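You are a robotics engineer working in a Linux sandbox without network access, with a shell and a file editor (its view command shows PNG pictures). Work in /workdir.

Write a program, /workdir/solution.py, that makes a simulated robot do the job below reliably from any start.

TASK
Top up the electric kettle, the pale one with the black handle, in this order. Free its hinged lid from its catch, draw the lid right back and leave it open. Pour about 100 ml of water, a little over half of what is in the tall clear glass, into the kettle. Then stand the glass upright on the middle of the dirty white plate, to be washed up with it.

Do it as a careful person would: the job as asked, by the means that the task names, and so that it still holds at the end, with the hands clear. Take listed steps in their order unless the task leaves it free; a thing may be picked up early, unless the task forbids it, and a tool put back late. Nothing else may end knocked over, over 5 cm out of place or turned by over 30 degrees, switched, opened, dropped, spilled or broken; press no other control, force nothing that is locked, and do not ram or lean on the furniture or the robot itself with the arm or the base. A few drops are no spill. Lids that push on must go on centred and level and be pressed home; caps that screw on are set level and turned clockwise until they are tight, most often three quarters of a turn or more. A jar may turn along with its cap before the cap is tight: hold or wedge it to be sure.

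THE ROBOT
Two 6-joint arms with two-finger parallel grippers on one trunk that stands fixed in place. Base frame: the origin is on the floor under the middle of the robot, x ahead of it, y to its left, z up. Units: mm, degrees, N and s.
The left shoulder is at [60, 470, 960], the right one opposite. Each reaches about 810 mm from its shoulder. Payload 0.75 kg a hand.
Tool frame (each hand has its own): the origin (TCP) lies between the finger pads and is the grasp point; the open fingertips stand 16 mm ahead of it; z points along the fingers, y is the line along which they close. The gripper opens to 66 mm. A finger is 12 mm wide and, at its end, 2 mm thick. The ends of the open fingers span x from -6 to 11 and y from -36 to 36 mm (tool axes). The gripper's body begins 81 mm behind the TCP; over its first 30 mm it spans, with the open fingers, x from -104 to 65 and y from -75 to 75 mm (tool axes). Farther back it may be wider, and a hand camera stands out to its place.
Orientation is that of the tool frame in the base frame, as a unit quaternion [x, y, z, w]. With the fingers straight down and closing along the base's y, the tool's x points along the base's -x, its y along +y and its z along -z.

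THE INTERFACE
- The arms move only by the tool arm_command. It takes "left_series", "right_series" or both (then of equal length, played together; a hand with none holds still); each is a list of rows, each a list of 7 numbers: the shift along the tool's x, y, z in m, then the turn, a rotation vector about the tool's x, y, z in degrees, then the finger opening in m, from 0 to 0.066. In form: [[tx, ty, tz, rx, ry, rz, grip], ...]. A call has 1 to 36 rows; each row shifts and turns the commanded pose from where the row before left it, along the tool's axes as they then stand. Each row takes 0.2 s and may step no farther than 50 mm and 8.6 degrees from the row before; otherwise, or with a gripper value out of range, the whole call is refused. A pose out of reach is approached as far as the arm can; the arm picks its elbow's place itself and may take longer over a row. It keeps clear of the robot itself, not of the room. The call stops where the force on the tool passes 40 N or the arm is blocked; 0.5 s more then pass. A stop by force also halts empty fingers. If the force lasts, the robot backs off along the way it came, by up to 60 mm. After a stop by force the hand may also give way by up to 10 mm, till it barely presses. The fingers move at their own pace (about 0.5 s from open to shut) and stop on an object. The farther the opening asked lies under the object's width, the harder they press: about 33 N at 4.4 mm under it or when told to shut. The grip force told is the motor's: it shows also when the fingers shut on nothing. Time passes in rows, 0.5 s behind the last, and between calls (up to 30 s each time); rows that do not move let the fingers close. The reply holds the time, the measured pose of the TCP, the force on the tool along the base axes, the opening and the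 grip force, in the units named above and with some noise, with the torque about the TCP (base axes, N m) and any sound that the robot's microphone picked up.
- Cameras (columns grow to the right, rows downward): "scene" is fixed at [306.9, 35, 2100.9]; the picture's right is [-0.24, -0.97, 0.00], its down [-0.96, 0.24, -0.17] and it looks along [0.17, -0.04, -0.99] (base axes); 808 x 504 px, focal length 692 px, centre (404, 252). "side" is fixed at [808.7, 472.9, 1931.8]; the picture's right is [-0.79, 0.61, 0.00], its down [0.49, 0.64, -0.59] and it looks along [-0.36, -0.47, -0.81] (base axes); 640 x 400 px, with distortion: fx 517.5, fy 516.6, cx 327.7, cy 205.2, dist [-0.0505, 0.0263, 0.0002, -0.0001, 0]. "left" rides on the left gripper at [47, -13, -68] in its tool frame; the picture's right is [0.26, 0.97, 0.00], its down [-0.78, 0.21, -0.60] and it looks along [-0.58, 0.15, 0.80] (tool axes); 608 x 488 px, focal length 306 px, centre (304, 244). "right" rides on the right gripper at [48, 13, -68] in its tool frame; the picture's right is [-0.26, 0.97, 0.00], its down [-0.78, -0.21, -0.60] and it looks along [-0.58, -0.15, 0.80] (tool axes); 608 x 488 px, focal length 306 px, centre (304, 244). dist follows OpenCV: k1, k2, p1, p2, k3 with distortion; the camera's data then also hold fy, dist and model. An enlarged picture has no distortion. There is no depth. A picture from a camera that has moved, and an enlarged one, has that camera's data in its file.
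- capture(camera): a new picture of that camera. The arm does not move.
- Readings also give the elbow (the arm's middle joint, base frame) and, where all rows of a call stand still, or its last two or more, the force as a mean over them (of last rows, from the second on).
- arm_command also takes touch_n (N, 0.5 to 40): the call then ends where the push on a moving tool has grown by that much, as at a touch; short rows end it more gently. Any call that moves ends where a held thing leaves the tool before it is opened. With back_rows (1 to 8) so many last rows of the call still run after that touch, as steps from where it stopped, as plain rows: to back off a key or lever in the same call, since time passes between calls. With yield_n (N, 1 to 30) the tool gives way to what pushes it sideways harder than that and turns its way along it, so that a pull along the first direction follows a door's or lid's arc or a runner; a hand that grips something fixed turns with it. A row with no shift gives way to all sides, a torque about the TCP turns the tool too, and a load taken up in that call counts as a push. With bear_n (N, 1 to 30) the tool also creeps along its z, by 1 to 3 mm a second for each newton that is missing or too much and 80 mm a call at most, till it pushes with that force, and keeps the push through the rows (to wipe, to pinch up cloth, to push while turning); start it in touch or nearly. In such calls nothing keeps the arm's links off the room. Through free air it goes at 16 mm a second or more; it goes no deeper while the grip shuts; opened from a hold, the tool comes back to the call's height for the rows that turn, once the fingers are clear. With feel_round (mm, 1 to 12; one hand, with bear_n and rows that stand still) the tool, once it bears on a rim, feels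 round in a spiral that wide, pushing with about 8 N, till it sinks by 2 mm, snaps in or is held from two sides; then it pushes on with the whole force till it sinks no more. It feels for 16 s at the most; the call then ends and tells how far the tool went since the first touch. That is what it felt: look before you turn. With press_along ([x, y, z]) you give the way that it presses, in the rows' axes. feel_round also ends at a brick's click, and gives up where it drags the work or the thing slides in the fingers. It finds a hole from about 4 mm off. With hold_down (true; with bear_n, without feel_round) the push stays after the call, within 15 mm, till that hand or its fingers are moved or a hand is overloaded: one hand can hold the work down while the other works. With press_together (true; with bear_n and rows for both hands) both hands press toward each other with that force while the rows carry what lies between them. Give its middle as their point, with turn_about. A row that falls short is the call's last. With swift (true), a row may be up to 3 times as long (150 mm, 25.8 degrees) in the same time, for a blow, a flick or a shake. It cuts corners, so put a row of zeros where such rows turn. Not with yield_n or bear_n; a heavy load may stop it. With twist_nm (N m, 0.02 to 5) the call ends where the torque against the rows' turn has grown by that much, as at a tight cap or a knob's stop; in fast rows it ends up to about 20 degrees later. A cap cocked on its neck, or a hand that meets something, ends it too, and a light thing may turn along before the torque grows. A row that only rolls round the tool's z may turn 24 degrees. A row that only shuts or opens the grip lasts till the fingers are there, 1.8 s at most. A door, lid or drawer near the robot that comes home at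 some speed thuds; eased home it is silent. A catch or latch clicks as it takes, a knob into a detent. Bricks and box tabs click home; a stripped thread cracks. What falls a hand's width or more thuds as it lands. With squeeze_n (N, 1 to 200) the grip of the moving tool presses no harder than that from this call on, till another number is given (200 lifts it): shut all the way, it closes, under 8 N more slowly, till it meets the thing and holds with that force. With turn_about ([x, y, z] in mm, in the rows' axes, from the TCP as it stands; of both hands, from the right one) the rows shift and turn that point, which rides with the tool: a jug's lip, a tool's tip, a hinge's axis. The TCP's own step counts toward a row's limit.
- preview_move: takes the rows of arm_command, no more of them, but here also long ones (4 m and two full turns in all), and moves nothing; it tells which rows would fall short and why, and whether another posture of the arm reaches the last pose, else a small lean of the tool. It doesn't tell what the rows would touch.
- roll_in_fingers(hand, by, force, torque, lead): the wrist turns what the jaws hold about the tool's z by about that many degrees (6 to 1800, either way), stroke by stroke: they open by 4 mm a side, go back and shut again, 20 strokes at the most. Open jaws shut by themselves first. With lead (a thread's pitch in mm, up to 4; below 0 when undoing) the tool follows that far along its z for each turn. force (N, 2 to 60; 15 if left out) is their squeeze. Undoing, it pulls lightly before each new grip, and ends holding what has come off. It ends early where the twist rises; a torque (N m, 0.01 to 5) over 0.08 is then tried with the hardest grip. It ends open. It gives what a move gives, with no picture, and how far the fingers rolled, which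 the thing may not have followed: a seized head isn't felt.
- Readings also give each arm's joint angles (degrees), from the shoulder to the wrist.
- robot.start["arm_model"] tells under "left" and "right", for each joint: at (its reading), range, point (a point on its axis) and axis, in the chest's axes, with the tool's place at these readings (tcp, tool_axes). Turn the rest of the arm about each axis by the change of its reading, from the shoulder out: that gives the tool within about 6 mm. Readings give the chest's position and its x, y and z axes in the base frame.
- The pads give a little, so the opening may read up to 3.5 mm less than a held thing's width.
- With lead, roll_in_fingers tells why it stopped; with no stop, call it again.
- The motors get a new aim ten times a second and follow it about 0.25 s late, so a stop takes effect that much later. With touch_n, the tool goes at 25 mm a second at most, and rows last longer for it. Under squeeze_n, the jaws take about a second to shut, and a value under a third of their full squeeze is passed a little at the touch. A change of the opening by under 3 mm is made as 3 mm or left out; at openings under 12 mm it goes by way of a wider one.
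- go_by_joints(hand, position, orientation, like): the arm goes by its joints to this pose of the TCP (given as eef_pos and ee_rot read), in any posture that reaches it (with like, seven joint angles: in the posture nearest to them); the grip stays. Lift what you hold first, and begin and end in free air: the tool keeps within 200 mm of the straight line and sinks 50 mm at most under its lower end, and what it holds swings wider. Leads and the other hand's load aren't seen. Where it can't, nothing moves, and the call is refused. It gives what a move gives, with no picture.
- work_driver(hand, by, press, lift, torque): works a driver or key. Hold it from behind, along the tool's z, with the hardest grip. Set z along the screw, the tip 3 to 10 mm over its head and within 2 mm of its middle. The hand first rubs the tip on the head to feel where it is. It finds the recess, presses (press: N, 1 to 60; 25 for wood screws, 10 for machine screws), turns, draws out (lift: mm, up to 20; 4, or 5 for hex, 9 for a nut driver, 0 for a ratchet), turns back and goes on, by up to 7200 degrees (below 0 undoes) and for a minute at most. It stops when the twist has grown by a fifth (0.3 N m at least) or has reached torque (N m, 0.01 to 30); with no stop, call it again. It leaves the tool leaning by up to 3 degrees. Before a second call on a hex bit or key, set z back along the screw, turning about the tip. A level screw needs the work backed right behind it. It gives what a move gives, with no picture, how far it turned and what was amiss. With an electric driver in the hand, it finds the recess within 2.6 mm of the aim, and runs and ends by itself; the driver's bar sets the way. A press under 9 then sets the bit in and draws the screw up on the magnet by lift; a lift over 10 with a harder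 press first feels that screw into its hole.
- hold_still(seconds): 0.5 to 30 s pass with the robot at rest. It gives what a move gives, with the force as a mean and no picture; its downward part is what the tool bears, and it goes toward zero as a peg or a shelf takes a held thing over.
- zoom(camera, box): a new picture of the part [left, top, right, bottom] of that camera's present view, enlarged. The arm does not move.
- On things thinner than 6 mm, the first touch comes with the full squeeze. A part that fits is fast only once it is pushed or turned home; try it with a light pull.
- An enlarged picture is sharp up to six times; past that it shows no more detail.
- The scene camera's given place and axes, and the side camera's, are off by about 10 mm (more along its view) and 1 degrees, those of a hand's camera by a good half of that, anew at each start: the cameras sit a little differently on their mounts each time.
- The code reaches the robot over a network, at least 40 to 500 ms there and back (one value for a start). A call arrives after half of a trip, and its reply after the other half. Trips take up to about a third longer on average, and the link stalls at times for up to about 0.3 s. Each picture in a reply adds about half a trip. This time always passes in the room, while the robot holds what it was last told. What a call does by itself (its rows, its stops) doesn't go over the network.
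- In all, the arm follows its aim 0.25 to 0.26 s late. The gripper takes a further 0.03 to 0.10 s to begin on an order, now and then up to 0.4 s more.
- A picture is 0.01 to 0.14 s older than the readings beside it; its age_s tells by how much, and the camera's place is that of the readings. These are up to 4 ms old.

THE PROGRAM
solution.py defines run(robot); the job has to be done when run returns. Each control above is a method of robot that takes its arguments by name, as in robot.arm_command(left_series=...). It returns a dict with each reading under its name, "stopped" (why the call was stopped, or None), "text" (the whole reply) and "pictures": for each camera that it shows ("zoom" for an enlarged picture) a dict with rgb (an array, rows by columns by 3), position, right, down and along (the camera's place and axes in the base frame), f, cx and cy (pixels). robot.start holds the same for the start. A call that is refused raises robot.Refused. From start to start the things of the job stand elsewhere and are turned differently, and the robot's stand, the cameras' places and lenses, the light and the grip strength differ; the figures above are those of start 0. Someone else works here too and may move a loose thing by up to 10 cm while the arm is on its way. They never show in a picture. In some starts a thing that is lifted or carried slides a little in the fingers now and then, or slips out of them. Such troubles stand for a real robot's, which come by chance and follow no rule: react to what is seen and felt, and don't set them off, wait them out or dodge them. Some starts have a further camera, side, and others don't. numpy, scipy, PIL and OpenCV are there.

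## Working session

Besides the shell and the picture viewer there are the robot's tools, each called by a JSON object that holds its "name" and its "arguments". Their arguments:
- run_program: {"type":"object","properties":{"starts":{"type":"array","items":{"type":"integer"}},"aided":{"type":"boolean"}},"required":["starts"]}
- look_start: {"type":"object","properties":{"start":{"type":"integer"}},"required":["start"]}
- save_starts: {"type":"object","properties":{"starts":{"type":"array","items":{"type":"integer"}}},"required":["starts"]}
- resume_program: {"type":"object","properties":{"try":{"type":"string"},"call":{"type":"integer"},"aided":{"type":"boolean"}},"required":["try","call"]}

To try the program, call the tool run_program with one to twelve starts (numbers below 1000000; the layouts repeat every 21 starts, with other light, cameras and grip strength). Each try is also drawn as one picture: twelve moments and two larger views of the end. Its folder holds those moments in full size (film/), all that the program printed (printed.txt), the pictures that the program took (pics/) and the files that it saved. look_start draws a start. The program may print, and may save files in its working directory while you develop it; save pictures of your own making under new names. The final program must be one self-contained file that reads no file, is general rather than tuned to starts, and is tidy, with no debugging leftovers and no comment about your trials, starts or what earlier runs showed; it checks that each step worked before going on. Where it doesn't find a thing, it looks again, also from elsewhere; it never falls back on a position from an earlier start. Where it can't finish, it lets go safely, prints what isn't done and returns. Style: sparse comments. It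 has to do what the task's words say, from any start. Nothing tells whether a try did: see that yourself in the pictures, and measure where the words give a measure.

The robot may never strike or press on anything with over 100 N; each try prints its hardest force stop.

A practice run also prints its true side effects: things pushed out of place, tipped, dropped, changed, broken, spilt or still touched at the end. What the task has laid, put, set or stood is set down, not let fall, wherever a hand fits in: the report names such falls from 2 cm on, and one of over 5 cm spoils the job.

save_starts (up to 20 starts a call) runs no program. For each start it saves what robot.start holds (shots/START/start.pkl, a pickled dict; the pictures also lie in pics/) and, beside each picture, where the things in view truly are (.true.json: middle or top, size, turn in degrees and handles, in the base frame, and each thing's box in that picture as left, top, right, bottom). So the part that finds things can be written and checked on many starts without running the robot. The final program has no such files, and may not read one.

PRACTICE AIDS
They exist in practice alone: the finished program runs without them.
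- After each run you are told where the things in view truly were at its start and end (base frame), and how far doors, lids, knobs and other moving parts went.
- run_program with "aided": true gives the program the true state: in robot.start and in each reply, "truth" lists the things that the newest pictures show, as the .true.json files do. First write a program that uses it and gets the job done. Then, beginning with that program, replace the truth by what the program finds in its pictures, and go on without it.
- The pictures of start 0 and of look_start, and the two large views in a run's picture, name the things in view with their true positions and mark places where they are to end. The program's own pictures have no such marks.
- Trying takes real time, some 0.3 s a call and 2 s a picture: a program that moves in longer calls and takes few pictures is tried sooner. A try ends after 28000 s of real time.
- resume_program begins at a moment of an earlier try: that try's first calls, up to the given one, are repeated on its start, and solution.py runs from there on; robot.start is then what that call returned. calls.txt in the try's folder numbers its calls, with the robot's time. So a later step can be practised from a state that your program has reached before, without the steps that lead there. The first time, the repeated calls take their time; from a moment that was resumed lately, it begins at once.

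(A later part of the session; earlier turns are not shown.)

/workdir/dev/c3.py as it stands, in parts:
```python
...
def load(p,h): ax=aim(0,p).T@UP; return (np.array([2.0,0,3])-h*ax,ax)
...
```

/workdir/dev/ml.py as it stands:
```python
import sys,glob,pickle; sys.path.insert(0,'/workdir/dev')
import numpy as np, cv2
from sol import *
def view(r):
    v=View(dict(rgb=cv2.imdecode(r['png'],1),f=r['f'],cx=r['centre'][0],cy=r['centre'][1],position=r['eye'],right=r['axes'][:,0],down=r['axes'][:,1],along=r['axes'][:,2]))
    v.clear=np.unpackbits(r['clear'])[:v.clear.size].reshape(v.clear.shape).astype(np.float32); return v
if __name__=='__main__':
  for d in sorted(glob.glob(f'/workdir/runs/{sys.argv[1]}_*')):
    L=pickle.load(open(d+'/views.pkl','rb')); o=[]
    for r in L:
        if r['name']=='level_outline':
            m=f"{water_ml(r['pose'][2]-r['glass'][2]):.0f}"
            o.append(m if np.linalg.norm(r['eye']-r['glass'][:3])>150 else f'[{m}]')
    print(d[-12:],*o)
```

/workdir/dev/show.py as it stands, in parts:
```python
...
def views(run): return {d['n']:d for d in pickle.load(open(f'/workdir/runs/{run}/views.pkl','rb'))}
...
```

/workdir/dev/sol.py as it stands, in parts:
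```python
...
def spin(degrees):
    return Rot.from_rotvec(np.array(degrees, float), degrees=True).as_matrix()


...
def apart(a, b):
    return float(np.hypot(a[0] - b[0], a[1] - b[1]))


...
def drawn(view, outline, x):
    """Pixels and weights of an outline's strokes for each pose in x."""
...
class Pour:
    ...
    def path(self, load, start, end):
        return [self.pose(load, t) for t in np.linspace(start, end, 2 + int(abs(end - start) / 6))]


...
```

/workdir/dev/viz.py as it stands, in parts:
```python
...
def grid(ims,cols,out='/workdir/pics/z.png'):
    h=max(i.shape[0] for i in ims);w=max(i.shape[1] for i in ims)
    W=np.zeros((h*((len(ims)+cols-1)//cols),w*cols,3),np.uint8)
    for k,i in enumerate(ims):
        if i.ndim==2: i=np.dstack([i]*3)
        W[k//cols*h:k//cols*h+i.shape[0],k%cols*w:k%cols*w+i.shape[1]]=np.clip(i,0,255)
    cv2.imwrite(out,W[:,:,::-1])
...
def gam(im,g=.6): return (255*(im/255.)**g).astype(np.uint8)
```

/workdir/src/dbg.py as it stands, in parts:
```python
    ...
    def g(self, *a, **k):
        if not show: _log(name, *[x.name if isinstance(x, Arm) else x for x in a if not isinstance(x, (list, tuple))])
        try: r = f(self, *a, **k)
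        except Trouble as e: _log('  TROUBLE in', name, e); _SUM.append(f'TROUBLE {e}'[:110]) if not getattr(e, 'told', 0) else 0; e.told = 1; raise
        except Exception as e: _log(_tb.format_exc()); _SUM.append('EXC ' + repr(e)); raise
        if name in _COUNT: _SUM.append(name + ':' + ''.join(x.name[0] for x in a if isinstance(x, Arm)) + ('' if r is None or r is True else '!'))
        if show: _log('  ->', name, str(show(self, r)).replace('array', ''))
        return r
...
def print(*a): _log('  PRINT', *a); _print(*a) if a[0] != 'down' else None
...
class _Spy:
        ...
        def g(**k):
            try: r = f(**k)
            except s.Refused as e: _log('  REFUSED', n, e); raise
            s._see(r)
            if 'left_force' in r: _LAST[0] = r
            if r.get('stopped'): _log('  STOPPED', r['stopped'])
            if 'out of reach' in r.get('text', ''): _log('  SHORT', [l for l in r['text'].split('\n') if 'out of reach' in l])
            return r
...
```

```bash
cd /workdir; for r in 030 031 033 034; do python3 dev/ml.py $r; done; cat dev/show.py; cat src/dbg.py
```

```text
30_start1012 177 176 [63] 81 77
30_start1013 177 175 [72] 82 81
30_start1014 176 177 [78] 83 82
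30_start1015 179 177 [68] 77
30_start1016 175 175 [68] 74 69
30_start1017 176 177 [76] 81 79
30_start1018 177 177 174 [63] 72 70
30_start1019 177 175 173 174 173 173 [68] 77 76
30_start1020 178 186 [75] 84 81
30_start1021 177 177 [68] 82 81
30_start1022 178 178 178 177 [67] [67] 84 81
30_start1023 177 177 [75] 76
31_start1024 173 177 43 [86] [59] 74 74 75 74
31_start1025 175 178 177 176 [68] 76 74
31_start1026 177 176 [79] 79
31_start1027 177 177 [72] 81
31_start1028 177 178 [69] 71
31_start1029 175 176 177 178 [79] 81 79
31_start1030 180 177 178 178 178 265 [62] 81 79
31_start1031 178 177 [69] 80 78
31_start1032 177 180 [75] 79 76
31_start1033 176 175 [74] 80 78
31_start1034 176 175 [74] 80 78
31_start1035 177 175 [74] 79 78
33_start1036 178 176 [65] 75
33_start1037 177 176 [72] 76 73 73
33_start1038 178 176 [77] 87 85
33_start1039 177 177 179 180 177 175 [82] 90 106 90 87
33_start1040 176 175 175 176 [63] 75 74
33_start1041 177 177 178 [72] 81 80
33_start1042 177 178 [71] 81 79
33_start1043 178 177 177 175 [71] 77 76
33_start1044 177 177 [66] 68
33_start1047 176 176 [34] 63
33_start1048 175 177 177 [66] [53] 73
33_start1049 177 178 [65] 71
34_start1045 177 178 51 68 [66] 80 79
34_start1046 175 176 175 [76] 85 83
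34_start1050 177 176 177 176 [71] 74 71
34_start1051 178 177 176 [40] 78 76
34_start1052 177 177 177 [62] 75 73
34_start1053 177 180 [78] 81 79
34_start1054 177 177 [68] 82 80
34_start1055 176 22 [66] 77 75
34_start1056 176 177 [77] 79 80 78
34_start1060 177 177 [80] 84 83
34_start1068 177 175 [75] 73
34_start1070 177 178 [71] 72
import sys,pickle,numpy as np,cv2
sys.path.insert(0,'/workdir/dev')
import sol
from viz import grid,gam
def views(run): return {d['n']:d for d in pickle.load(open(f'/workdir/runs/{run}/views.pkl','rb'))}
def view(d):
    rgb=cv2.imdecode(d['png'],1);A=d['axes']
    v=sol.View(dict(rgb=rgb,f=d['f'],cx=d['centre'][0],cy=d['centre'][1],position=d['eye'],right=A[:,0],down=A[:,1],along=A[:,2]))
    v.clear=np.unpackbits(d['clear'])[:v.clear.size].reshape(v.clear.shape).astype(np.float32);return v
def overlay(v,name,pose,s=1,label=''):
    im=cv2.resize(gam(v.rgb,.75),None,fx=s,fy=s,interpolation=cv2.INTER_CUBIC)
    if name!='look':
        uv,w=sol.drawn(v,getattr(sol,name),np.array(pose)[None])
        for st,ww in zip(uv[0],w[0]):
            if ww>0:
                for u in st[::3]:
                    if np.abs(u).max()<1e4: cv2.circle(im,(int(u[0]*s),int(u[1]*s)),1,(0,255,0),-1)
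    if v.axes[2,1]>0: im=im[::-1,::-1].copy()
    cv2.putText(im,label,(4,16),0,.55,(255,255,0),2);return im
if __name__=='__main__':
    ims=[];s=1;cols=3
    for a in sys.argv[1:]:
        if a.startswith('s='): s=float(a[2:])
        elif a.startswith('c='): cols=int(a[2:])
        elif 'start' in a: V=views(a);run=a
        else: d=V[int(a)];ims.append(overlay(view(d),d['name'],d['pose'],s,f"{run[4:]} #{a}"))
    grid(ims,cols)


# ======== development only
import pickle as _pk, traceback as _tb, time as _tm
np.set_printoptions(suppress=True, linewidth=170, precision=1)
_N = [0]; _LOG = []; _T = {}; _SUM = []; _COUNT = ('swing_lid', 'grasp', 'set_down', 'tip')
def _keep(view, name, pose):
    _N[0] += 1
    _LOG.append(dict(n=_N[0], name=name, pose=np.array(pose), png=cv2.imencode('.png', view.rgb)[1], f=view.f, centre=view.centre, T=dict(_T), eye=view.eye, axes=view.axes, clear=np.packbits(view.clear > 0)))
    return _N[0]
def _log(*a):
    open('log.txt', 'a').write(' '.join(str(x) for x in a) + '\n')
_sharp = sharpness
def sharpness(view, outline, pose, *a):
    v = _sharp(view, outline, pose, *a); name = outline.__name__
    if name == 'lid_outline': _log(f'  lid {pose} {v:.2f}'); return v
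    t = _T.get({'kettle_outline': 'kettle lid', 'glass_outline': 'tall glass', 'held_outline': 'tall glass', 'plate_outline': 'dinner plate'}.get(name))
    extra = ''
    if t:
        c = pose[:3] + (spin(pose[3:6]) @ UP * 75 if name in ('glass_outline', 'held_outline') else 0)
        ref = np.array(t['centre'], float)
        if name == 'kettle_outline':
            k = _T.get('electric kettle')
            if k:
                ref = np.r_[np.array(k['centre'][:2]) - 28.5 * rz(k['yaw'])[:2, 0], COUNTER]
                extra = f" dyaw {(pose[5] - k['yaw'] + 180) % 360 - 180:.1f} lid {t['now']}"
        if name == 'plate_outline': ref[2] = COUNTER
        extra = f'err {c - ref}' + extra + (f" tilt {t.get('tilt')}" if name in ('glass_outline', 'held_outline') else '')
    _log(f'  #{_keep(view, name, pose)} {name} {pose} sharp {v:.2f} {extra}')
    return v
_level = level_scores
def level_scores(view, glass):
    r = _level(view, glass); v = LEVELS[r.argmax()]
    _log(f'  #{_keep(view, "level_outline", np.r_[glass[:3] + v * spin(glass[3:])[:, 2], 0, 0, 0])} level {v:.1f} ml {water_ml(v):.1f} score {r.max():.2f}'); _LOG[-1]['glass'] = glass; return r
def _wrap(cls, name, show=None):
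    f = getattr(cls, name)
    def g(self, *a, **k):
        if not show: _log(name, *[x.name if isinstance(x, Arm) else x for x in a if not isinstance(x, (list, tuple))])
        try: r = f(self, *a, **k)
        except Trouble as e: _log('  TROUBLE in', name, e); _SUM.append(f'TROUBLE {e}'[:110]) if not getattr(e, 'told', 0) else 0; e.told = 1; raise
        except Exception as e: _log(_tb.format_exc()); _SUM.append('EXC ' + repr(e)); raise
        if name in _COUNT: _SUM.append(name + ':' + ''.join(x.name[0] for x in a if isinstance(x, Arm)) + ('' if r is None or r is True else '!'))
        if show: _log('  ->', name, str(show(self, r)).replace('array', ''))
        return r
    setattr(cls, name, g)
for _n in ('see_kettle', 'see_plate', 'see_glass', 'swing_lid', 'pick_up', 'grasp', 'set_down', 'tip', 'take', 'line_up', 'carry', 'let_go', 'open_lid', 'top_up', 'stand_glass'): _wrap(Job, _n)
for _n in ('kettle_from_above', 'plate_from_above'): _wrap(Job, _n, lambda s, r: r)
_wrap(Job, 'see_load', lambda s, r: [(a.load[0] + GRIP_HEIGHT * a.load[1], (a.load[1] * 57.3), a.opening) for a in s.arms if a.load])
_wrap(Job, 'water_seen', lambda s, r: (_SUM.append(f'{r:.0f}ml' + (f'(t{s.tipped:.1f} m{water_ml(tilt=s.tipped):.0f})' if s.tipped else '')), round(r, 1), s.tipped))
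_wrap(Arm, 'calibrate', lambda s, r: (s.name, s.mount[0], s.offset, s.room.wall))
_wrap(Arm, 'regain', lambda s, r: (s.name, s.q, s.p - s.goal[0]))
_wrap(Arm, 'travel', lambda s, r: (s.name, s.q, s.p - s.goal[0]))
_wrap(Arm, 'settle', lambda s, r: (s.name, s.q, s.p - s.goal[0], turn_of(s.R.T @ s.goal[1]), 'lead', s.lead*10))
_wrap(Arm, 'follow', lambda s, r: (s.name, s.q, s.p - s.goal[0]))
_wrap(Arm, 'set_grip', lambda s, r: s.opening)
_note = Arm.note
def _n2(self, reply):
    if 'sound' in reply['text'] or 'heard' in reply['text']: _log('  SOUND', [l for l in reply['text'].split('\n') if 'sound' in l or 'heard' in l])
    return _note(self, reply)
Arm.note = _n2
_lk = likeness
def likeness(*a):
    v = _lk(*a); _log('  likeness', round(v, 2)); return v
_fp = find_plate
def find_plate(view, near, reach, rise):
    r = _fp(view, near, reach, rise); _log(f'  #{_keep(view, "plate_outline", r[0])} find_plate {r[0]} {r[1]:.2f}'); return r
_fb = find_body
def find_body(view, near, reach):
    r = _fb(view, near, reach); _log(f'  find_body {r[0]} {r[1]:.2f}'); return r
_ft = fit_tiles
def fit_tiles(view):
    r = _ft(view); _log('  tiles', r and (turn_of(r[0]), round(r[1]))); return r
_ls = least_squares
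def least_squares(f, x, **k):
    r = _ls(f, x, **k); _log('  offsets', r.x, 'resid', r.fun[:-7] * .4); return r
_print = print
def print(*a): _log('  PRINT', *a); _print(*a) if a[0] != 'down' else None
_look = Arm.look
def _l2(self, **k):
    v = _look(self, **k); _log(f'  #{_keep(v, "look", np.zeros(6))} look {self.name} q {self.q}'); _LOG[-1].update(q=self.q, R=self.R, p=self.p, offset=self.offset, arm=self.name); return v
Arm.look = _l2
class _Spy:
    def __init__(s, r): s._r = r; s.start = r.start; s.Refused = r.Refused; s._see(r.start)
    def _see(s, reply):
        for t in reply.get('truth') or []: _T[t['name']] = t
    def __getattr__(s, n):
        f = getattr(s._r, n)
        def g(**k):
            try: r = f(**k)
            except s.Refused as e: _log('  REFUSED', n, e); raise
            s._see(r)
            if 'left_force' in r: _LAST[0] = r
            if r.get('stopped'): _log('  STOPPED', r['stopped'])
            if 'out of reach' in r.get('text', ''): _log('  SHORT', [l for l in r['text'].split('\n') if 'out of reach' in l])
            return r
        return g
_REC = []; _FINE = [False]; _ROWS = [False]
_send = Arm.send
def _s2(self, poses, **o):
    for part in ([[p] for p in poses] if _FINE[0] else [poses]):
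        try: _send(self, part, **o)
        finally:
            _REC.append(dict(arm=self.name, sent=self.sent, q=self.q.copy(), p=self.p, R=self.R, load=self.load, n=len(part), force=_LAST[0][self.name + '_force'], fine=_FINE[0], T=dict(_T), offset=self.offset))
        if _FINE[0] and 'electric kettle' in _T or _ROWS[0]:
            k = _T['electric kettle']
            _log('    row', self.p - self.goal[0], turn_of(self.goal[1].T @ self.R), 'F', _LAST[0][self.name + '_force'], 'open', self.opening, 'kettle', np.array(k['centre'][:2]) - 28.5 * rz(k['yaw'])[:2, 0], k['centre'][2], k['yaw'], k.get('tilt'), 'lid', _T['kettle lid']['now'], 'q', self.q)
Arm.send = _s2
_LAST = [None]
_run = run
def run(robot):
    try: _run(_Spy(robot))
    except Exception: print(_tb.format_exc()); _log(_tb.format_exc())
    finally: _print(*_SUM); _pk.dump(_LOG, open('views.pkl', 'wb')); _pk.dump(_REC, open('rec.pkl', 'wb'))
```

```bash
cd /workdir; cat src/c_arm.py src/d_job.py
```

```text
# ---------------------------------------------------------------- room to move

def cylinder_gap(p, radius, top):
    side, above = np.hypot(p[..., 0], p[..., 1]) - radius, p[..., 2] - top
    return np.hypot(side.clip(0), above.clip(0)) + np.maximum(side, above).clip(None, 0)


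def rod_gap(p, a, b, radius):
    t = (((p - a) @ (b - a)) / ((b - a) @ (b - a))).clip(0, 1)
    return np.linalg.norm(p - a - t[..., None] * (b - a), axis=-1) - radius


def lid_gap(p, angle):
    p = swing(p, -np.asarray(angle, float))
    r = np.hypot(p[..., 0], p[..., 1])
    out = np.maximum(r - 58, -43 - p[..., 0])
    off = np.maximum(p[..., 2] - 209 + 7 * (r.clip(0, 58) / 58) ** 2, RIM - p[..., 2])
    return np.hypot(out.clip(0), off.clip(0)) + np.maximum(out, off).clip(None, 0)


class Room:
    """What is known of the things, and how far points are from them."""

    def __init__(self):
        self.kettle = self.glass = self.plate = self.wall = None
        self.held = False
        self.doubtful = []  # poses that the kettle may have; it may be open or shut there, and turned any way

    def in_kettle(self, points):
        return (points - self.kettle[:3]) @ rz(self.kettle[5])

    def kettle_gap(self, points, lid=None):
        p = self.in_kettle(points)
        lid = [self.kettle[6]] if lid is None else lid
        switch = rz(-62)[:, 0]
        rods = [(HANDLE[0], HANDLE[2], 12), (HANDLE[2], HANDLE[3], 12), (HANDLE[3], HANDLE[5], 12),
                (HANDLE[5], HANDLE[7], 16), (xyz(-52, 0, 165), xyz(-64, 0, 184), 15),
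                (80 * switch + 22 * UP, 108 * switch + 22 * UP, 17)]
        gaps = [cylinder_gap(p, kettle_radius(p[..., 2].clip(0, RIM)), RIM), lid_gap(p, lid)]
        return np.min(gaps + [rod_gap(p, *rod) for rod in rods], 0)

    def in_sight(self, eye, target):
        if self.kettle is None or apart(target, self.kettle) < 60:
            return True
        return self.kettle_gap(np.linspace(eye, target, 20)[None]).min() > 22

    def front(self):
        """The least x at which the glass stands safely on the counter."""
        return self.wall - 675

    def glass_gap(self, feet):
        return self.gap((feet + 20 * UP)[None], ('glass', 'counter'))[0] - 32

    def gap(self, points, skip=(), lid=None):
        """Distance of points (M, N, 3) from all that must not be touched."""
        x, y, z = np.moveaxis(points, -1, 0)
        gaps = [SIDE_WALL - y]
        if 'counter' not in skip:
            gaps.append(z - COUNTER)
        if self.wall:
            gaps += [np.maximum(self.wall - 300 - x, z - 1150), np.maximum(self.wall - 370 - x, 1390 - z)]
        if self.kettle is None:
            gaps.append(np.maximum(230 - x, z - COUNTER - 235))
        else:
            gaps.append(self.kettle_gap(points, lid))
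            if lid is None:
                knob = swing(KNOB[None, None], [self.kettle[6]])
                gaps.append(np.linalg.norm(self.in_kettle(points) - knob, axis=-1) - 13)
        for pose in self.doubtful:
            gaps += [cylinder_gap(points - pose[:3], 137, 190), cylinder_gap(points - pose[:3], 100, 305)]
        if self.plate is not None and 'plate' not in skip:
            gaps.append(cylinder_gap(points - self.plate[:3], 135, 25))
        if not self.held and 'glass' not in skip:
            if self.glass is None:
                gaps.append(np.maximum(250 - x, z - COUNTER - GLASS_TOP))
            else:
                gaps.append(cylinder_gap(points - self.glass[:3], 32, GLASS_TOP))
        return np.min(gaps, 0)


# ---------------------------------------------------------------- arms

UPPER_ARM, FOREARM, HAND, KINK = 305.9, 300.0, 200.0, 11.3
JOINT_MIN = np.array([-120, -95, 34, -165, -98, -168])
JOINT_MAX = np.array([120, 66, 168, 165, 119, 168])
PARKED = np.array([0, -44, 112, 0, 45, 0.0])
FACING_WALL = np.array([PARKED, [-5, -46, 120, 82, 36, 21], [-5, -46, 120, -82, 36, -21], [0, -30, 74, 0, 88, 0]])
HAND_BALLS = np.array(
    [(x, y, -87, 17) for x in (-12, 6) for y in range(-60, 61, 24)]
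    + [(48, 8, -76, 21), (48, -8, -76, 21), (38, 0, -102, 22), (-85, 0, -113, 35), (-50, 0, -118, 20)]
    + [(0, 0, z, 42) for z in (-125, -150, -175, -200)], float)
FINGER = [(x, y, z) for z, xs, ys in ((16, (-1.6, 8.6), (0, 2)), (6, (-5, 11), (1, 6)), (-6, (-9, 14), (2, 11)),
                                      (-22, (-15, 18), (4, 18)), (-40, (-21, 23), (5, 25)), (-58, (-27, 27), (5, 28)))
          for x in xs for y in ys]
FINGER_COVER = [(-4, -1.5, 18), (11, -1.5, 18), (11, 4, 18), (-4, 4, 18), (-27, 5, -50), (-27, 33, -50),
                (21, 2, -25), (19, 23, -25), (22, 5, -45), (22, 33, -45)]


class Arm:
    def __init__(self, robot, name, room):
        self.robot, self.name, self.room = robot, name, room
        self.side = 1 if name == 'left' else -1
        self.shoulder = np.array([60, 470 * self.side, 960.0])
        self.signs = np.array([-self.side, 1, 1, -self.side, 1, -self.side])
        self.mount = nominal_mount(self.side)
        self.offset = np.zeros(6)   # the joints' true angles less their readings
        self.load = None            # the held glass's foot and axis in the tool frame
        self.grip = WIDE
        self.strength = 1077.0
        self.calibrated, self.lost = False, True
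        self.lead = np.zeros(3)     # how far the big joints are sent on against their friction
        self.note(robot.start)
        self.rest()

    def note(self, reply):
        read = np.delete(reply[self.name + '_joint angles'], 2) * self.signs
        self.reading = np.array(reply[self.name + '_eef_pos']), Rot.from_quat(reply[self.name + '_ee_rot']).as_matrix()
        self.q = read + self.offset
        p, self.R = self.links(self.q)[:2]
        self.p = p + self.reading[0] - self.links(read)[0]
        self.opening = reply[self.name + '_opening']
        stopped = reply['stopped'] or ''
        if self.load is not None and (self.opening < 48 or 'left the tool' in stopped):
            self.room.glass = np.r_[self.p[:2], COUNTER, 0, 0, 0]
            self.load, self.room.held = None, False
            self.give_up(Trouble('the glass has left the fingers'))
        if stopped:
            self.give_up(Trouble(f'the {self.name} arm {stopped}'))
        if 'out of reach' in reply['text']:
            self.give_up(Short(f'the {self.name} arm fell short'))

    def give_up(self, trouble):
        self.rest()
        self.lost = True
        raise trouble

    def rest(self):
        self.goal, self.sent, self.posture = (self.p, self.R), self.reading, self.q

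    def links(self, q):
        R = rz(q[0])
        elbow = self.shoulder + R @ ry(q[1] + KINK)[:, 2] * UPPER_ARM
        R = R @ ry(q[1] + q[2])
        wrist = elbow + R[:, 2] * FOREARM
        R = R @ rz(q[3]) @ ry(q[4]) @ rz(q[5])
        return wrist + R[:, 2] * HAND, R, elbow, wrist

    def solve(self, p, R, near):
        """The posture for a pose that is nearest to a given one, within the arm's limits or not."""
        w = p - R[:, 2] * HAND - self.shoulder
        bend = np.arccos(((w @ w - UPPER_ARM ** 2 - FOREARM ** 2) / (2 * UPPER_ARM * FOREARM)).clip(-1, 1))
        lean = np.arctan2(np.hypot(w[0], w[1]), w[2])
        lean -= np.arctan2(FOREARM * np.sin(bend), UPPER_ARM + FOREARM * np.cos(bend))
        lean, bend = np.degrees([lean, bend])
        M = (rz(bearing(w)) @ ry(lean + bend)).T @ R
        q4 = bearing(M[:, 2]) if np.hypot(M[0, 2], M[1, 2]) > 0.01 else near[3]
        q4 = near[3] + (q4 - near[3] + 90) % 180 - 90
        M = rz(q4).T @ M
        return np.array([bearing(w), lean - KINK, bend + KINK, q4, bearing(M[[2, 0], 2]), bearing(M[1, [1, 0]])])

    def allowed(self, q):
        """Within the joints' ranges, with the wrist well ahead of the shoulder's axis."""
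        ahead = np.sin(np.radians([q[1] + KINK, q[1] + q[2]])) @ [UPPER_ARM, FOREARM]
        return ahead > 60 and (q - self.offset > JOINT_MIN).all() and (q - self.offset < JOINT_MAX).all()

    def joints(self, p, R, near):
        q = self.solve(p, R, near)
        return q if self.allowed(q) else None

    def usual(self, p, R):
        """The posture for a pose with the wrist bent the way that leads to all others without a flip."""
        q = self.solve(p, R, PARKED)
        return self.solve(p, R, q - [0, 0, 0, 180 * np.sign(q[3]), 0, 0]) if q[4] < 0 and abs(q[3]) > 5 else q

    def trace(self, poses, near=None):
        """Postures along a path of poses; None if it is out of reach or the wrist would whip round."""
        out, near = [], self.usual(*poses[0]) if near is None else near
        for p, R in poses:
            q = self.joints(p, R, near)
            if q is None or (out and np.abs(q - near).max() > 32):
                return None
            out.append(q)
            near = q
        return np.array(out)

    def stretch(self, postures):
        """A cost for working near the end of the reach."""
        return ((62 - postures[:, 2].min()).clip(0) / 10) ** 2

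    def strain(self, postures):
        """The shoulder's load at each posture with the full glass, as a share of what it surely raises."""
        def moment(q):
            p, _, elbow, wrist = self.links(q)
            return np.dot([0.74, 0.8, 0.85], np.array([p, elbow, wrist]) - self.shoulder) @ rz(q[0])[:, 0]
        return np.array([moment(q) for q in postures]) / self.strength

    def tilt(self):
        return float(np.degrees(np.arccos((self.R @ self.load[1])[2].clip(-1, 1))))

    def holds_well(self):
        foot, axis = self.load
        return -foot @ axis < 92 and axis @ GRIP_AXIS > np.cos(np.radians(12))

    def glass_points(self):
        foot, axis = self.load
        t = np.linspace(0, 2 * np.pi, 10, endpoint=False)[:, None]
        side = unit(np.cross(axis, UP))
        hoop = 32 * (side * np.cos(t) + np.cross(axis, side) * np.sin(t))
        return np.concatenate([foot + h * axis + hoop for h in np.linspace(0, GLASS_TOP, 9)])

    def room_left(self, postures, skip=(), lid=None, opening=None, fingers=True):
        """The least gap to the room at each posture."""
        p, R, elbow, wrist = (np.array(a) for a in zip(*map(self.links, postures)))
        balls = HAND_BALLS
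        if fingers:
            tips = np.concatenate(finger_points(FINGER, self.opening if opening is None else opening))
            balls = np.r_[balls, np.c_[tips, np.ones(len(tips))]]
        if self.load is not None and 'load' not in skip:
            skin = self.glass_points()
            balls = np.r_[balls, np.c_[skin, np.ones(len(skin))]]
        hand = p[:, None] + balls[:, :3] @ R.transpose(0, 2, 1)
        forearm = elbow[:, None] + (wrist - elbow)[:, None] * np.linspace(0, 0.85, 6)[:, None]
        behind_elbow = np.array([[self.shoulder + rz(q[0]) @ ry(q[1])[:, 2] * 300] for q in postures])
        radii = np.r_[balls[:, 3], np.full(6, 44), 32]
        to_room = self.room.gap(np.concatenate([hand, forearm, behind_elbow], 1), skip, lid) - radii
        to_base = cylinder_gap(hand - self.shoulder, 85, 70) - balls[:, 3]
        return np.minimum(to_room.min(1), to_base.min(1))

    def give(self, q):
        """By how much weight and friction hold the three big joints off their aims."""
        reach, laden = apart(self.links(q)[3], self.shoulder) / 1000, self.load is not None
        return (np.array([0, 0.1 - 3.9 * reach - 0.55 * laden, -0.28 - 0.37 * laden]),
                np.array([0.12, 0.42 + 1.45 * reach, 0.43]))

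    def order(self, q):
        """The pose to ask for so that the arm comes to a posture."""
        weight, friction = self.give(q)
        turn, self.posture = (q - self.posture)[:3], q
        want = (self.lead + 12 * turn).clip(np.minimum(self.lead, -friction), np.maximum(self.lead, friction))
        self.lead = want + (want.clip(-friction, friction) - want) * (np.abs(turn) / 6).clip(0, 1)
        return self.links(q - self.offset + np.pad(weight + self.lead, (0, 3)))[:2]

    def rows_to(self, q):
        (p0, R0), self.sent = self.sent, self.order(q)
        shift, turn = self.sent[0] - p0, turn_of(R0.T @ self.sent[1])
        n = 1 + int(max(np.linalg.norm(shift) / 48, np.linalg.norm(turn) / 8.4))
        shift, turn = shift @ R0 / n / 1000, turn / n
        return [np.r_[shift @ spin(turn * i), turn, self.grip / 1000].tolist() for i in range(n)]

    def send(self, poses, **options):
        """One row to a pose, or more, turning the joints evenly, where the hand or the forearm has far to go."""
        rows, self.posture = [], self.solve(*self.goal, self.q)
        for p, R in poses:
            q = self.solve(p, R, self.posture)
            size = max(np.linalg.norm(p - self.goal[0]) / 40, np.linalg.norm(turn_of(R.T @ self.goal[1])) / 7.5,
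                       abs(q[3] - self.posture[3]) / 15)
            for posture in np.linspace(self.posture, q, 2 + int(size))[1:]:
                rows += self.rows_to(posture)
            self.goal = p, R
        for i in range(0, len(rows), 36):
            self.note(self.robot.arm_command(**{self.name + '_series': rows[i:i + 36]}, **options))
        if np.linalg.norm(self.goal[0] - self.p) > 70:
            self.give_up(Trouble(f'the {self.name} arm is held back'))

    def follow(self, poses, mm=20.0, degrees=5.0):
        """Move through poses, easing in and out, by about mm and degrees a row at most."""
        poses = [self.goal] + list(poses)
        legs = [(a, b[0] - a[0], turn_of(a[1].T @ b[1])) for a, b in zip(poses, poses[1:])]
        size = np.array([max(np.linalg.norm(d) / mm, np.linalg.norm(r) / degrees, 1e-6) for _, d, r in legs])
        pace = np.ones(int(np.ceil(size.sum())) + 2)
        pace[[0, -1]] = 0.35
        ends, rows = np.cumsum(size), []
        for s in np.cumsum(pace) / pace.sum() * ends[-1]:
            i = min(np.searchsorted(ends, s), len(legs) - 1)
            (p, R), d, r = legs[i]
            part = 1 - (ends[i] - s) / size[i]
            rows.append((p + d * part, R @ spin(r * part)))
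        self.send(rows)

    def settle(self, within=3.0):
        """In free air, make up for what is left of the joints' give."""
        for _ in range(4):
            off = np.linalg.norm(self.goal[0] - self.p)
            if off > 25:
                raise Trouble(f'the {self.name} hand is not where it was sent')
            if off < within:
                return
            miss = (self.solve(self.goal[0], self.R, self.q) - self.solve(self.p, self.R, self.q))[:3]
            miss *= np.abs(miss) > [0.08, 0.2, 0.2]
            friction = self.give(self.q)[1]
            back = (miss != 0) & (self.lead * np.sign(miss) < 0.3 * friction)
            self.lead = np.where(back, 0.5 * friction * np.sign(miss), self.lead + 0.6 * miss)
            self.send([self.goal])

    def set_grip(self, opening, **options):
        self.grip = opening
        self.send([self.goal] * 3, **options)

    def wait(self, seconds):
        self.send([self.goal] * round(seconds / 0.2))

    def regain(self):
        """At the start and after a stop the motors' aim is unknown: set it anew, a little higher."""
< truncated lines 304-350 >
...oal]
        raise Trouble(f'the {self.name} arm has no free way')

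    def travel(self, goal, way=None):
        """Take the empty hand to a posture, turning all joints evenly from each mark to the next."""
        for attempt in range(5):
            start = self.solve(*self.goal, self.q)
            if np.abs(goal - start).max() < 1.5:
                return
            marks, poses, way = [start] + (way or self.route(goal)), [], None
            for a, b in zip(marks, marks[1:]):
                rows = 2 + int(max(np.abs(b - a).max() / 5, np.linalg.norm(self.links(b)[0] - self.links(a)[0]) / 25))
                t = np.linspace(0, 1, rows + 1)[1:, None]
                poses += [self.links(q)[:2] for q in a + (b - a) * t * t * (3 - 2 * t)]
            try:
                self.send(poses)
            except Short:
                self.regain()
        raise Trouble(f'the {self.name} arm does not come to its posture')

    def look(self, at_load=False):
        """A picture from the hand, with the camera's true place and axes, and what blocks its view marked."""
        self.send([self.goal])
        view = View(self.robot.capture(camera=self.name)['pictures'][self.name])
        view.eye, view.axes = self.p + self.R @ self.mount[0], self.R @ self.mount[1]
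        for finger in finger_points(FINGER_COVER, self.opening):
            view.hide(self.p + finger @ self.R.T)
        if self.load is not None and not at_load:
            view.hide(self.p + self.glass_points() @ self.R.T)
        return view

    def facing_wall(self, postures):
        for yaw in (0, -10, -20):
            for q in postures:
                self.travel(np.r_[(q[0] + yaw) * self.side, q[1:]])
                yield

    def find_mount(self):
        """Find how the camera sits on the hand, from the dark fingers before the bright wall."""
        self.travel(PARKED)
        self.set_grip(30)
        views = [(self.look(), self.opening)]
        self.set_grip(WIDE)
        for _ in self.facing_wall([PARKED]):
            views.append((self.look(), self.opening))
            self.mount, value = fit_mount(views, self.side)
            if value > 0.42:
                break
        if value < 0.3:
            raise Trouble(f'the {self.name} camera does not show the fingers')

    def find_offsets(self):
        """Find by how much the joints' readings err, from the tiles on the wall."""
        def misses(x):
            offset, cant = np.insert(x[:5], 1, 0), spin([*x[5:], 0])
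            return np.array([turn_of(R.T @ self.links(read + offset)[1] @ cant) for read, R, _ in seen])

        def errors(x):
            return np.r_[misses(x).ravel() / 0.4, x / [2, 3, 8, 5, 8, 0.8, 0.8]]

        seen, x = [], np.zeros(7)
        for _ in self.facing_wall(FACING_WALL):
            tiles = fit_tiles(self.look())
            if tiles is None:
                continue
            seen.append((self.q - self.offset, tiles[0] @ self.R, tiles[1]))
            x = least_squares(errors, x, loss='soft_l1').x
            change = np.insert(x[:5], 1, 0) - self.offset
            self.offset, self.q = self.offset + change, self.q + change
            self.goal = self.links(self.posture + change)[:2]
            good = np.linalg.norm(misses(x), axis=1) < 1
            if good.sum() == len(FACING_WALL):
                break
        if len(seen) < 3 or good.sum() < 3:
            raise Trouble(f'the {self.name} camera does not show the tiles')
        self.mount = tuple(spin([*x[5:], 0]) @ part for part in self.mount)
        self.room.wall = np.median([row[2] for row in seen])

    def calibrate(self):
        if self.lost:
            self.regain()
        if not self.calibrated:
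            self.find_mount()
            self.find_offsets()
            self.calibrated = True

    def upright(self, p, axis, swerve=0.0):
        """The pose at p that sets an axis of the tool upright, the fingers swerving from straight out."""
        return p, erect(axis, bearing(p - self.shoulder) + swerve)

    def viewpoints(self, target, distance, dip):
        """Free postures, best first, whose camera has a clear view down at a target, below the fingertips."""
        yaws = bearing(target - self.shoulder) + np.array([0, -20, 20, -40, 40])
        for farther, steeper, yaw in itertools.product((1, 0.8, 1.25, 1.6, 0.65), (0, 12, -10), yaws):
            R = aim(yaw, dip + steeper + 16)
            eye = target - aim(yaw, dip + steeper)[:, 2] * distance * farther
            q = self.joints(eye - R @ (self.mount[0] * [1, 0, 1]), R, PARKED)
            if q is not None and q[2] > 45 and self.room_left([q])[0] > 28 and self.room.in_sight(eye, target):
                yield q

# ---------------------------------------------------------------- ways to open the lid

def placed(kettle, path):
    """Tool poses for rows (point of the kettle, tool axes there, point of the tool, lid angle)."""
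    F = rz(kettle[5])
    return [(kettle[:3] + F @ (at - R @ point), F @ R) for at, R, point, _ in path]


def knob_path(yaw, pitch, slip):
    """Way in, swing and way out when the knob is pinched; it may pivot between the pads by slip."""
    pad = np.array([3.0, 0, 6])
    arc = [(swing(KNOB[None, None], [a])[0, 0], ry(a) @ aim(yaw, pitch) @ ry(slip * a / LID_OPEN), pad, a)
           for a in np.linspace(0, LID_OPEN + 5, 14)]
    (first, R0, _, _), (last, R1, _, _) = arc[0], arc[-1]
    return ([(first - R0[:, 2] * back + UP * up, R0, pad, 0) for back, up in ((70, 22), (35, 8), (15, 1))], arc,
            [(last - R1[:, 2] * back, R1, pad, LID_OPEN) for back in (15, 35, 60)])


def hook_path(yaw, pitch, roll):
    """Way in, swing and way out when the lower finger lifts the lid's edge from the spout."""
    tip = np.array([3.5, -np.sign(roll) * WIDE / 2, 16])
    R0 = aim(yaw, pitch, roll)
    way_in = [(xyz(-33, 0, 182) - back * aim(yaw, pitch - 11)[:, 2] + UP * up, R0, tip, 0)
              for back, up in ((70, 32), (38, 6), (19, 0))]
    arc = [(HINGE + ry(a) @ xyz(-r, 0, -under), aim(yaw, np.interp(a, [0, 8, 60], [pitch, pitch, 14]), roll), tip, a)
           for a, r, under in ((0, 91.5, 17), (5, 88, 14), (10, 84, 13), (18, 80, 11), (26, 78, 6), (35, 76, 3),
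                               (45, 76, 3), (55, 76, 3), (65, 76, 3), (75, 76, 3), (LID_OPEN + 3, 76, 3))]
    last, R1 = arc[-1][:2]
    return way_in, arc, [(last - R1[:, 2] * back, R1, tip, LID_OPEN) for back in (15, 35, 60)]


def lid_plans(arms, kettle):
    """Ways to open the lid, best first: (cost, arm, whether it pinches, path)."""
    plans = []
    for arm in arms:
        straight = bearing(kettle[:3] - arm.shoulder) - kettle[5]
        ways = [(abs(slip) / 12 + abs(swerve) / 40 + abs(pitch - 35) / 20, True, (straight + swerve, pitch, slip))
                for swerve in range(-72, 73, 8) for pitch in (25, 35, 45, 55) for slip in (0, -20, 20, -40, 40, 60)]
        ways += [(4 + abs(yaw) / 10 + abs(pitch - 50) / 8, False, (yaw, pitch, roll))
                 for yaw in range(-24, 25, 8) for pitch in (44, 50) for roll in (-90, 90)]
        for cost, pinch, numbers in sorted(ways, key=lambda way: way[0]):
            if len(plans) > 5 and cost > sorted(plan[0] for plan in plans)[5]:
                break
            parts = (knob_path if pinch else hook_path)(*numbers)
            path = sum(parts, [])
            qs = arm.trace(placed(kettle, path))
            if qs is None:
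                continue
            lids = np.array([row[3] for row in path])
            gap = arm.room_left(qs, lid=lids, fingers=False).min()
            touch = min(arm.room_left(qs, lid=lids, opening=o).min() for o in (24, 50)) if pinch else 0
            if gap > 6 and touch > -0.5:
                whip, bend = np.abs(np.diff(qs[:, 3])).max(), np.abs(qs[:, 4]).min()
                cost += arm.stretch(qs) + max(0, 20 - gap) / 5 + max(0, whip - 14) / 4 + max(0, 16 - bend) / 3
                plans.append((cost, arm, pinch, parts))
    return sorted(plans, key=lambda plan: plan[0])


# ---------------------------------------------------------------- ways with the glass

GRIP_AXIS = aim(0, GRIP_PITCH).T @ UP
GRIP_LOAD = (np.array([2.0, 0, 3]) - GRIP_HEIGHT * GRIP_AXIS, GRIP_AXIS)


def holding(arm, load, foot, swerve, back=0.0):
    """The tool pose that has the glass upright on a foot, or that far short of it."""
    p = foot
    for _ in range(3):
        R = arm.upright(p, load[1], swerve)[1]
        p = foot - R @ load[0] - back * unit(np.cross(R[:, 1], UP)) * np.sign(np.cross(R[:, 1], UP) @ R[:, 2])
    return arm.upright(p, load[1], swerve)


def stances(arm, foot, load=GRIP_LOAD):
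    """Ways to stand the hand round a glass at a foot, best first: (cost, swerve)."""
    ways = []
    for swerve in (0, 18, -18, 30, -30):
        stations = (115, 20), (85, 8), (60, 0), (30, 0), (0, 0), (0, 30), (0, 60)
        qs = arm.trace([holding(arm, load, foot + UP * up, swerve, back) for back, up in stations])
        if qs is not None and np.abs(qs[:, 3]).max() < 150 and qs[:, 2].min() > 47:
            gap = arm.room_left(qs, ('glass', 'load', 'counter', 'plate'), opening=WIDE).min()
            if gap > 12:
                ways.append((abs(swerve) / 10 + arm.stretch(qs) + max(0, 35 - gap) / 6, swerve))
    return sorted(ways)


def lifting_place(arm, foot, swerve):
    """Where the glass can be lifted: too far out it is first slid nearer. None where nothing is free for that."""
    slides = sorted(itertools.product(range(0, 150, 10), (0, 20, -20, 40, -40, 55, -55, 70, -70)))
    for length, askew in slides:
        way = np.linspace(foot, foot + length * rz(bearing(arm.shoulder - foot) + askew)[:, 0], 5)
        if arm.strain([arm.usual(*holding(arm, GRIP_LOAD, way[-1], swerve))])[0] > 1:
            continue
        qs = arm.trace([holding(arm, GRIP_LOAD, place, swerve) for place in way])
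        if qs is not None and (not length or way[-1, 0] > arm.room.front()):
            for_hand = arm.room_left(qs, ('glass', 'load', 'counter', 'plate')).min()
            for_glass = arm.room.glass_gap(way)
            if for_hand > 12 and for_glass.min() > min(22, for_glass[0] - 1):
                return way[-1]
    return None


def grasp_plan(arm, foot):
    """How to pick up a glass at a foot: (cost, swerve, lifting place), or None."""
    for cost, swerve in stances(arm, foot):
        place = lifting_place(arm, foot, swerve)
        if place is not None:
            return cost + apart(place, foot) / 30, swerve, place
    return None


class Pour:
    """A way of tipping the glass over the kettle's mouth; its lip may be higher, nearer the spout or short."""

    def __init__(self, arm, heading, toward, higher, aside, short):
        self.arm, self.heading, self.way = arm, heading, rz(toward)[:, 0]
        self.higher, self.aside, self.short = higher, aside, short

    def lip(self, tilt):
        """Where the glass's lip is, from the kettle's foot."""
        marks = [0, 15, 30, 50, 62, 75]
        short = np.interp(tilt, marks, [125, 102, 76, 40, 22, 14]) + self.short * min(1, tilt / 50)
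        height = RIM + self.higher + np.interp(tilt, marks, [50, 56, 58, 54, 48, 36])
        return height * UP - self.aside * rz(self.arm.room.kettle[5])[:, 0] - short * self.way

    def pose(self, load, tilt):
        foot, axis = load
        tip = spin(np.cross(UP, self.way) * tilt)
        R = tip @ erect(axis, self.heading)
        return self.arm.room.kettle[:3] + self.lip(tilt) - tip @ (GLASS_TOP * UP + 30 * self.way) - R @ foot, R

    def path(self, load, start, end):
        return [self.pose(load, t) for t in np.linspace(start, end, 2 + int(abs(end - start) / 6))]


def pour_plans(arm, load):
    """Ways for an arm to pour, best first: (cost, pour)."""
    straight, plans, before = bearing(arm.room.kettle[:3] - arm.shoulder), [], arm.load
    ways = [(abs(swerve) / 60 + abs(skew) / 40 + higher / 12 + (aside - 6) / 8 + short / 9,
             Pour(arm, straight + swerve, straight + swerve + side * (90 - skew), higher, aside, short))
            for swerve in range(-72, 73, 12) for side in (1, -1) for skew in (-15, 0, 15, 30, 42, 54, 66)
            for higher in (0, 14, 28) for aside, short in ((6, 0), (15, 0), (24, 0), (6, 9), (15, 9), (6, 16))]
    arm.load = load
    for cost, pour in sorted(ways, key=lambda way: way[0]):
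        if len(plans) > 2 and cost > min(plan[0] for plan in plans):
            break
        qs = arm.trace(pour.path(load, 0, 84)) if np.hypot(*pour.lip(84)[:2]) < 35 else None
        if qs is None or np.abs(qs[:, 4]).min() < 9 or arm.strain(qs).max() > 1.005:
            continue
        gap = arm.room_left(qs, ('glass',), opening=61).min()
        if gap > 7:
            whip = np.abs(np.diff(qs[:, 3])).max()
            plans.append((cost + arm.stretch(qs) + max(0, 21 - gap) / 2.5 + max(0, whip - 12) / 4, pour))
    arm.load = before
    return sorted(plans, key=lambda plan: plan[0])


def carry_path(arm, goal):
    """Poses that take the held glass, upright, to a tool pose."""
    def state(p, R):
        return np.r_[p, wrapped(bearing(R[:, 2]) - bearing(p - arm.shoulder))]

    def drawn_back(s, height, back, swerve):
        return np.r_[s[:2] - back * unit(s[:2] - arm.shoulder[:2]), max(s[2], height), s[3] * swerve]

    def states(way):
        marks = [start] + way + [end]
        return np.concatenate([np.linspace(a, b, 2 + int(np.abs((b - a) * [1, 1, 1, 7]).max() / 14))[:-1]
                               for a, b in zip(marks, marks[1:])] + [[end]])

    start, end, roll = state(*arm.goal), state(*goal), arm.usual(*goal)[3]
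    ways = [[]]
    for height, back, swerve in itertools.product((0, 1090, 1150, 1230, 1330), (0, 70, 140, 210, 280), (1, 0)):
        a, b = (drawn_back(s, height, back, swerve) for s in (start, end))
        up, down = (drawn_back(s, height, back / 4, 1) for s in (start, end))
        ways += [[a], [b], [a, b], [up, a, b], [a, b, down], [up, a, b, down]]
    odd = [[drawn_back(s, RNG.uniform(1050, 1350), RNG.uniform(-10, back), RNG.uniform(-0.3, 1.3))
            for s, back in ((start, 60), (start, 300), (end, 300), (end, 60))] for _ in range(1500)]
    for choice, wanted, whip in ((ways, 30, 18), (odd[:400], 25, 18), (ways + odd, 14, 32)):
        for way in sorted(map(states, choice), key=len):
            poses = [arm.upright(s[:3], arm.load[1], s[3]) for s in way]
            qs = arm.trace(poses, arm.q)
            if qs is None or abs(qs[-1, 3] - roll) > 60 or np.abs(np.diff(qs[:, 3])).max() > whip:
                continue
            if ((np.diff(qs[:, 1]) < -0.1) & (arm.strain(qs[:-1]) > 1.01)).any():
                continue
            gaps = arm.room_left(qs)
            need = np.min([gaps[i] - 2 + 0.15 * np.linalg.norm(way[:, :3] - way[i, :3], axis=1) for i in (0, -1)], 0)
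            if (gaps > np.minimum(need, wanted)).all():
                return poses
    raise Trouble(f'the {arm.name} arm has no free way with the glass')
```

```bash
cd /workdir; cat > dev/inhand.py <<'E'
import sys,glob,pickle; sys.path.insert(0,'/workdir/dev')
import numpy as np, cv2
from sol import *
from ml import view
out=[]
for d in sorted(glob.glob('/workdir/runs/03[0-9]_*')):
    try: L=pickle.load(open(d+'/views.pkl','rb'))
    except Exception: continue
    lv=[r for r in L if r['name']=='level_outline']
    near=[i for i,r in enumerate(lv) if np.linalg.norm(r['eye']-r['glass'][:3])<150]
    if not near: continue
    after=[r['pose'][2]-r['glass'][2] for r in lv[near[-1]+1:]]
    if not after: continue
    out.append(dict(run=d[14:],r=lv[near[-1]],true=float(np.median(after))))
pickle.dump(out,open('/workdir/dev/inhand.pkl','wb'))
print(len(out))
for o in out:
    r=o['r']; print(o['run'],r['n'],f"true {o['true']:.1f} read {r['pose'][2]-r['glass'][2]:.1f} eye z {r['eye'][2]-r['glass'][2]:.1f} dist {apart(r['eye'],r['glass']):.1f} lean {r['glass'][3:5].round(1)}")
E
python3 dev/inhand.py
```

```text
63
030_start1012 58 true 45.1 read 38.7 eye z 40.3 dist 79.3 lean [3.1 1.6]
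030_start1013 52 true 46.1 read 42.2 eye z 41.3 dist 82.6 lean [-0.7  0.5]
030_start1014 50 true 46.5 read 44.5 eye z 50.1 dist 70.9 lean [-0.3  0.1]
030_start1015 58 true 44.2 read 40.7 eye z 35.6 dist 76.2 lean [0.9 0.4]
030_start1016 51 true 42.2 read 40.5 eye z 44.9 dist 88.8 lean [-0.5  1.2]
030_start1017 56 true 45.4 read 43.7 eye z 42.3 dist 87.8 lean [-0.9  1.1]
030_start1018 69 true 41.9 read 38.5 eye z 39.2 dist 86.7 lean [ 1.9 -1.3]
030_start1019 137 true 44.0 read 40.5 eye z 44.3 dist 83.0 lean [ 0.4 -0.9]
030_start1020 54 true 46.5 read 43.5 eye z 47.2 dist 92.0 lean [-0.1  1.7]
030_start1021 59 true 46.2 read 40.5 eye z 51.1 dist 79.5 lean [ 1.7 -0.1]
030_start1022 105 true 46.5 read 40.2 eye z 58.4 dist 77.9 lean [0.9 0.6]
030_start1023 53 true 44.0 read 43.5 eye z 33.5 dist 91.3 lean [0.5 1.3]
031_start1024 77 true 43.2 read 37.2 eye z 63.4 dist 78.1 lean [ 2.7 -0.1]
031_start1025 84 true 43.5 read 40.7 eye z 47.0 dist 76.7 lean [ 1.7 -0.3]
031_start1026 55 true 45.2 read 45.0 eye z 38.9 dist 79.3 lean [-0.7 -0. ]
031_start1027 52 true 45.8 read 42.2 eye z 37.7 dist 78.9 lean [-1.2 -1.2]
031_start1028 53 true 41.8 read 41.0 eye z 43.2 dist 79.4 lean [-0.6  0.5]
031_start1029 74 true 45.6 read 45.0 eye z 43.2 dist 94.6 lean [ 0.8 -1.5]
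031_start1030 111 true 45.5 read 38.2 eye z 44.5 dist 77.5 lean [2.9 0.6]
031_start1031 63 true 45.1 read 41.0 eye z 39.0 dist 71.3 lean [ 2. -1.]
031_start1032 60 true 44.5 read 43.5 eye z 37.6 dist 82.2 lean [0.3 0.5]
031_start1033 52 true 45.1 read 43.0 eye z 46.3 dist 83.4 lean [-0.1  1.7]
031_start1034 51 true 45.1 read 43.0 eye z 43.7 dist 86.3 lean [-1.2  1.2]
031_start1035 50 true 44.8 read 43.2 eye z 56.7 dist 70.8 lean [-0.7 -0.8]
032_start63 77 true 43.8 read 38.2 eye z 49.0 dist 83.0 lean [0.6 0.5]
032_start70 70 true 43.2 read 40.7 eye z 40.4 dist 85.0 lean [0.2 1.8]
032_start72 63 true 44.1 read 40.2 eye z 43.6 dist 80.2 lean [-1.7  1.4]
033_start1036 55 true 43.5 read 39.5 eye z 43.4 dist 80.4 lean [-0.1  1.8]
033_start1037 52 true 42.8 read 42.2 eye z 43.5 dist 91.0 lean [-1.5  2.6]
033_start1038 54 true 47.9 read 44.2 eye z 54.7 dist 71.5 lean [-1.2 -1.1]
033_start1039 111 true 49.5 read 46.2 eye z 49.8 dist 83.9 lean [-3.6 -1.1]
033_start1040 72 true 43.4 read 38.5 eye z 44.5 dist 73.1 lean [-0.4  2.2]
033_start1041 67 true 45.8 read 42.2 eye z 42.3 dist 85.5 lean [-0.4  0.2]
033_start1042 58 true 45.6 read 41.7 eye z 52.4 dist 71.1 lean [2.  0.8]
033_start1043 83 true 44.1 read 42.0 eye z 45.0 dist 83.4 lean [ 0.8 -0.3]
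033_start1044 54 true 40.5 read 39.7 eye z 46.0 dist 70.5 lean [0.2 1.3]
033_start1047 52 true 38.5 read 27.0 eye z 40.3 dist 89.2 lean [-0.2  0. ]
033_start1048 87 true 42.5 read 34.4 eye z 66.4 dist 82.4 lean [-2.9  1.6]
033_start1049 62 true 42.0 read 39.5 eye z 35.8 dist 69.7 lean [-0.4  0.9]
034_start1045 85 true 45.2 read 39.7 eye z 47.5 dist 70.1 lean [ 1.9 -0.4]
034_start1046 71 true 47.1 read 43.7 eye z 42.5 dist 71.8 lean [0.8 0.2]
034_start1050 83 true 42.5 read 41.7 eye z 37.4 dist 80.6 lean [ 0.5 -0.2]
034_start1051 71 true 44.2 read 29.2 eye z 37.7 dist 76.9 lean [ 2.2 -0.5]
034_start1052 73 true 43.1 read 38.2 eye z 40.7 dist 89.2 lean [3.1 0.5]
034_start1053 57 true 45.4 read 44.7 eye z 40.9 dist 91.7 lean [0.8 0. ]
034_start1054 58 true 46.0 read 40.5 eye z 37.5 dist 73.8 lean [1.9 0.1]
034_start1055 52 true 43.9 read 39.9 eye z 42.6 dist 80.8 lean [-1.2  3.2]
034_start1056 50 true 45.2 read 44.2 eye z 44.2 dist 89.5 lean [-0.7 -0.2]
034_start1060 84 true 47.0 read 45.5 eye z 46.9 dist 81.4 lean [-0.9 -0.1]
034_start1068 56 true 42.5 read 43.5 eye z 43.3 dist 80.1 lean [-2.2  1.2]
034_start1070 54 true 42.2 read 42.0 eye z 53.3 dist 86.4 lean [-0.5  0.4]
035_start1071 63 true 45.2 read 40.7 eye z 39.2 dist 76.7 lean [1.3 0.2]
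035_start1072 85 true 44.5 read 30.7 eye z 39.1 dist 71.8 lean [0.2 0.2]
035_start1073 61 true 48.1 read 42.0 eye z 42.9 dist 76.4 lean [ 2.1 -0.5]
035_start1074 69 true 44.8 read 42.5 eye z 47.6 dist 83.0 lean [ 0.8 -0.1]
035_start1075 68 true 45.2 read 42.2 eye z 47.5 dist 79.0 lean [0.7 0.2]
035_start1076 51 true 43.2 read 43.2 eye z 40.8 dist 86.0 lean [-0.5  0.2]
035_start1077 50 true 41.6 read 41.0 eye z 39.7 dist 84.5 lean [0.4 0.5]
035_start1078 56 true 42.0 read 41.5 eye z 41.6 dist 89.1 lean [0.5 1.5]
035_start1081 68 true 46.9 read 45.5 eye z 43.4 dist 88.4 lean [-0.  -0.5]
035_start1090 54 true 41.2 read 38.7 eye z 40.6 dist 85.1 lean [-2.9 -0.3]
035_start1091 54 true 43.8 read 40.5 eye z 50.3 dist 91.9 lean [ 0.4 -0.1]
035_start1102 88 true 50.9 read 46.2 eye z 43.9 dist 86.5 lean [-1.1 -1. ]
```

```bash
cd /workdir/dev; cat > ih2.py <<'E'
import sys,pickle; sys.path.insert(0,'/workdir/dev')
import numpy as np, cv2
from sol import *
from ml import view
from viz import grid,gam
O={o['run'][9:]:o for o in pickle.load(open('inhand.pkl','rb'))}
ims=[]
for k in sys.argv[1:]:
    o=O[k]; r=o['r']; v=view(r); g=r['glass']
    im=gam(v.rgb,.75).copy()
    for lev,col in ((o['true'],(0,255,0)),(r['pose'][2]-g[2],(255,0,0))):
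        x=np.pad(g[:3]+lev*spin(g[3:])[:,2],(0,3))[None]
        uv,w=drawn(v,level_outline,x)
        for st,ww in zip(uv[0],w[0]):
            if ww>0: cv2.circle(im,tuple(int(a) for a in st[0]),1,col,-1)
    uv,w=drawn(v,held_outline,g[None])
    for st,ww in zip(uv[0],w[0]):
        if ww>0 and np.abs(st).max()<1e4: cv2.circle(im,tuple(int(a) for a in st[0]),1,(255,255,0),-1)
    im=im[::-1,::-1].copy()
    cv2.putText(im,k,(4,16),0,.55,(255,255,0),2); ims.append(im)
grid(ims,3)
E
python3 ih2.py 1073 1078 1102 1030 1047 1076
```

```text
(no output)
```

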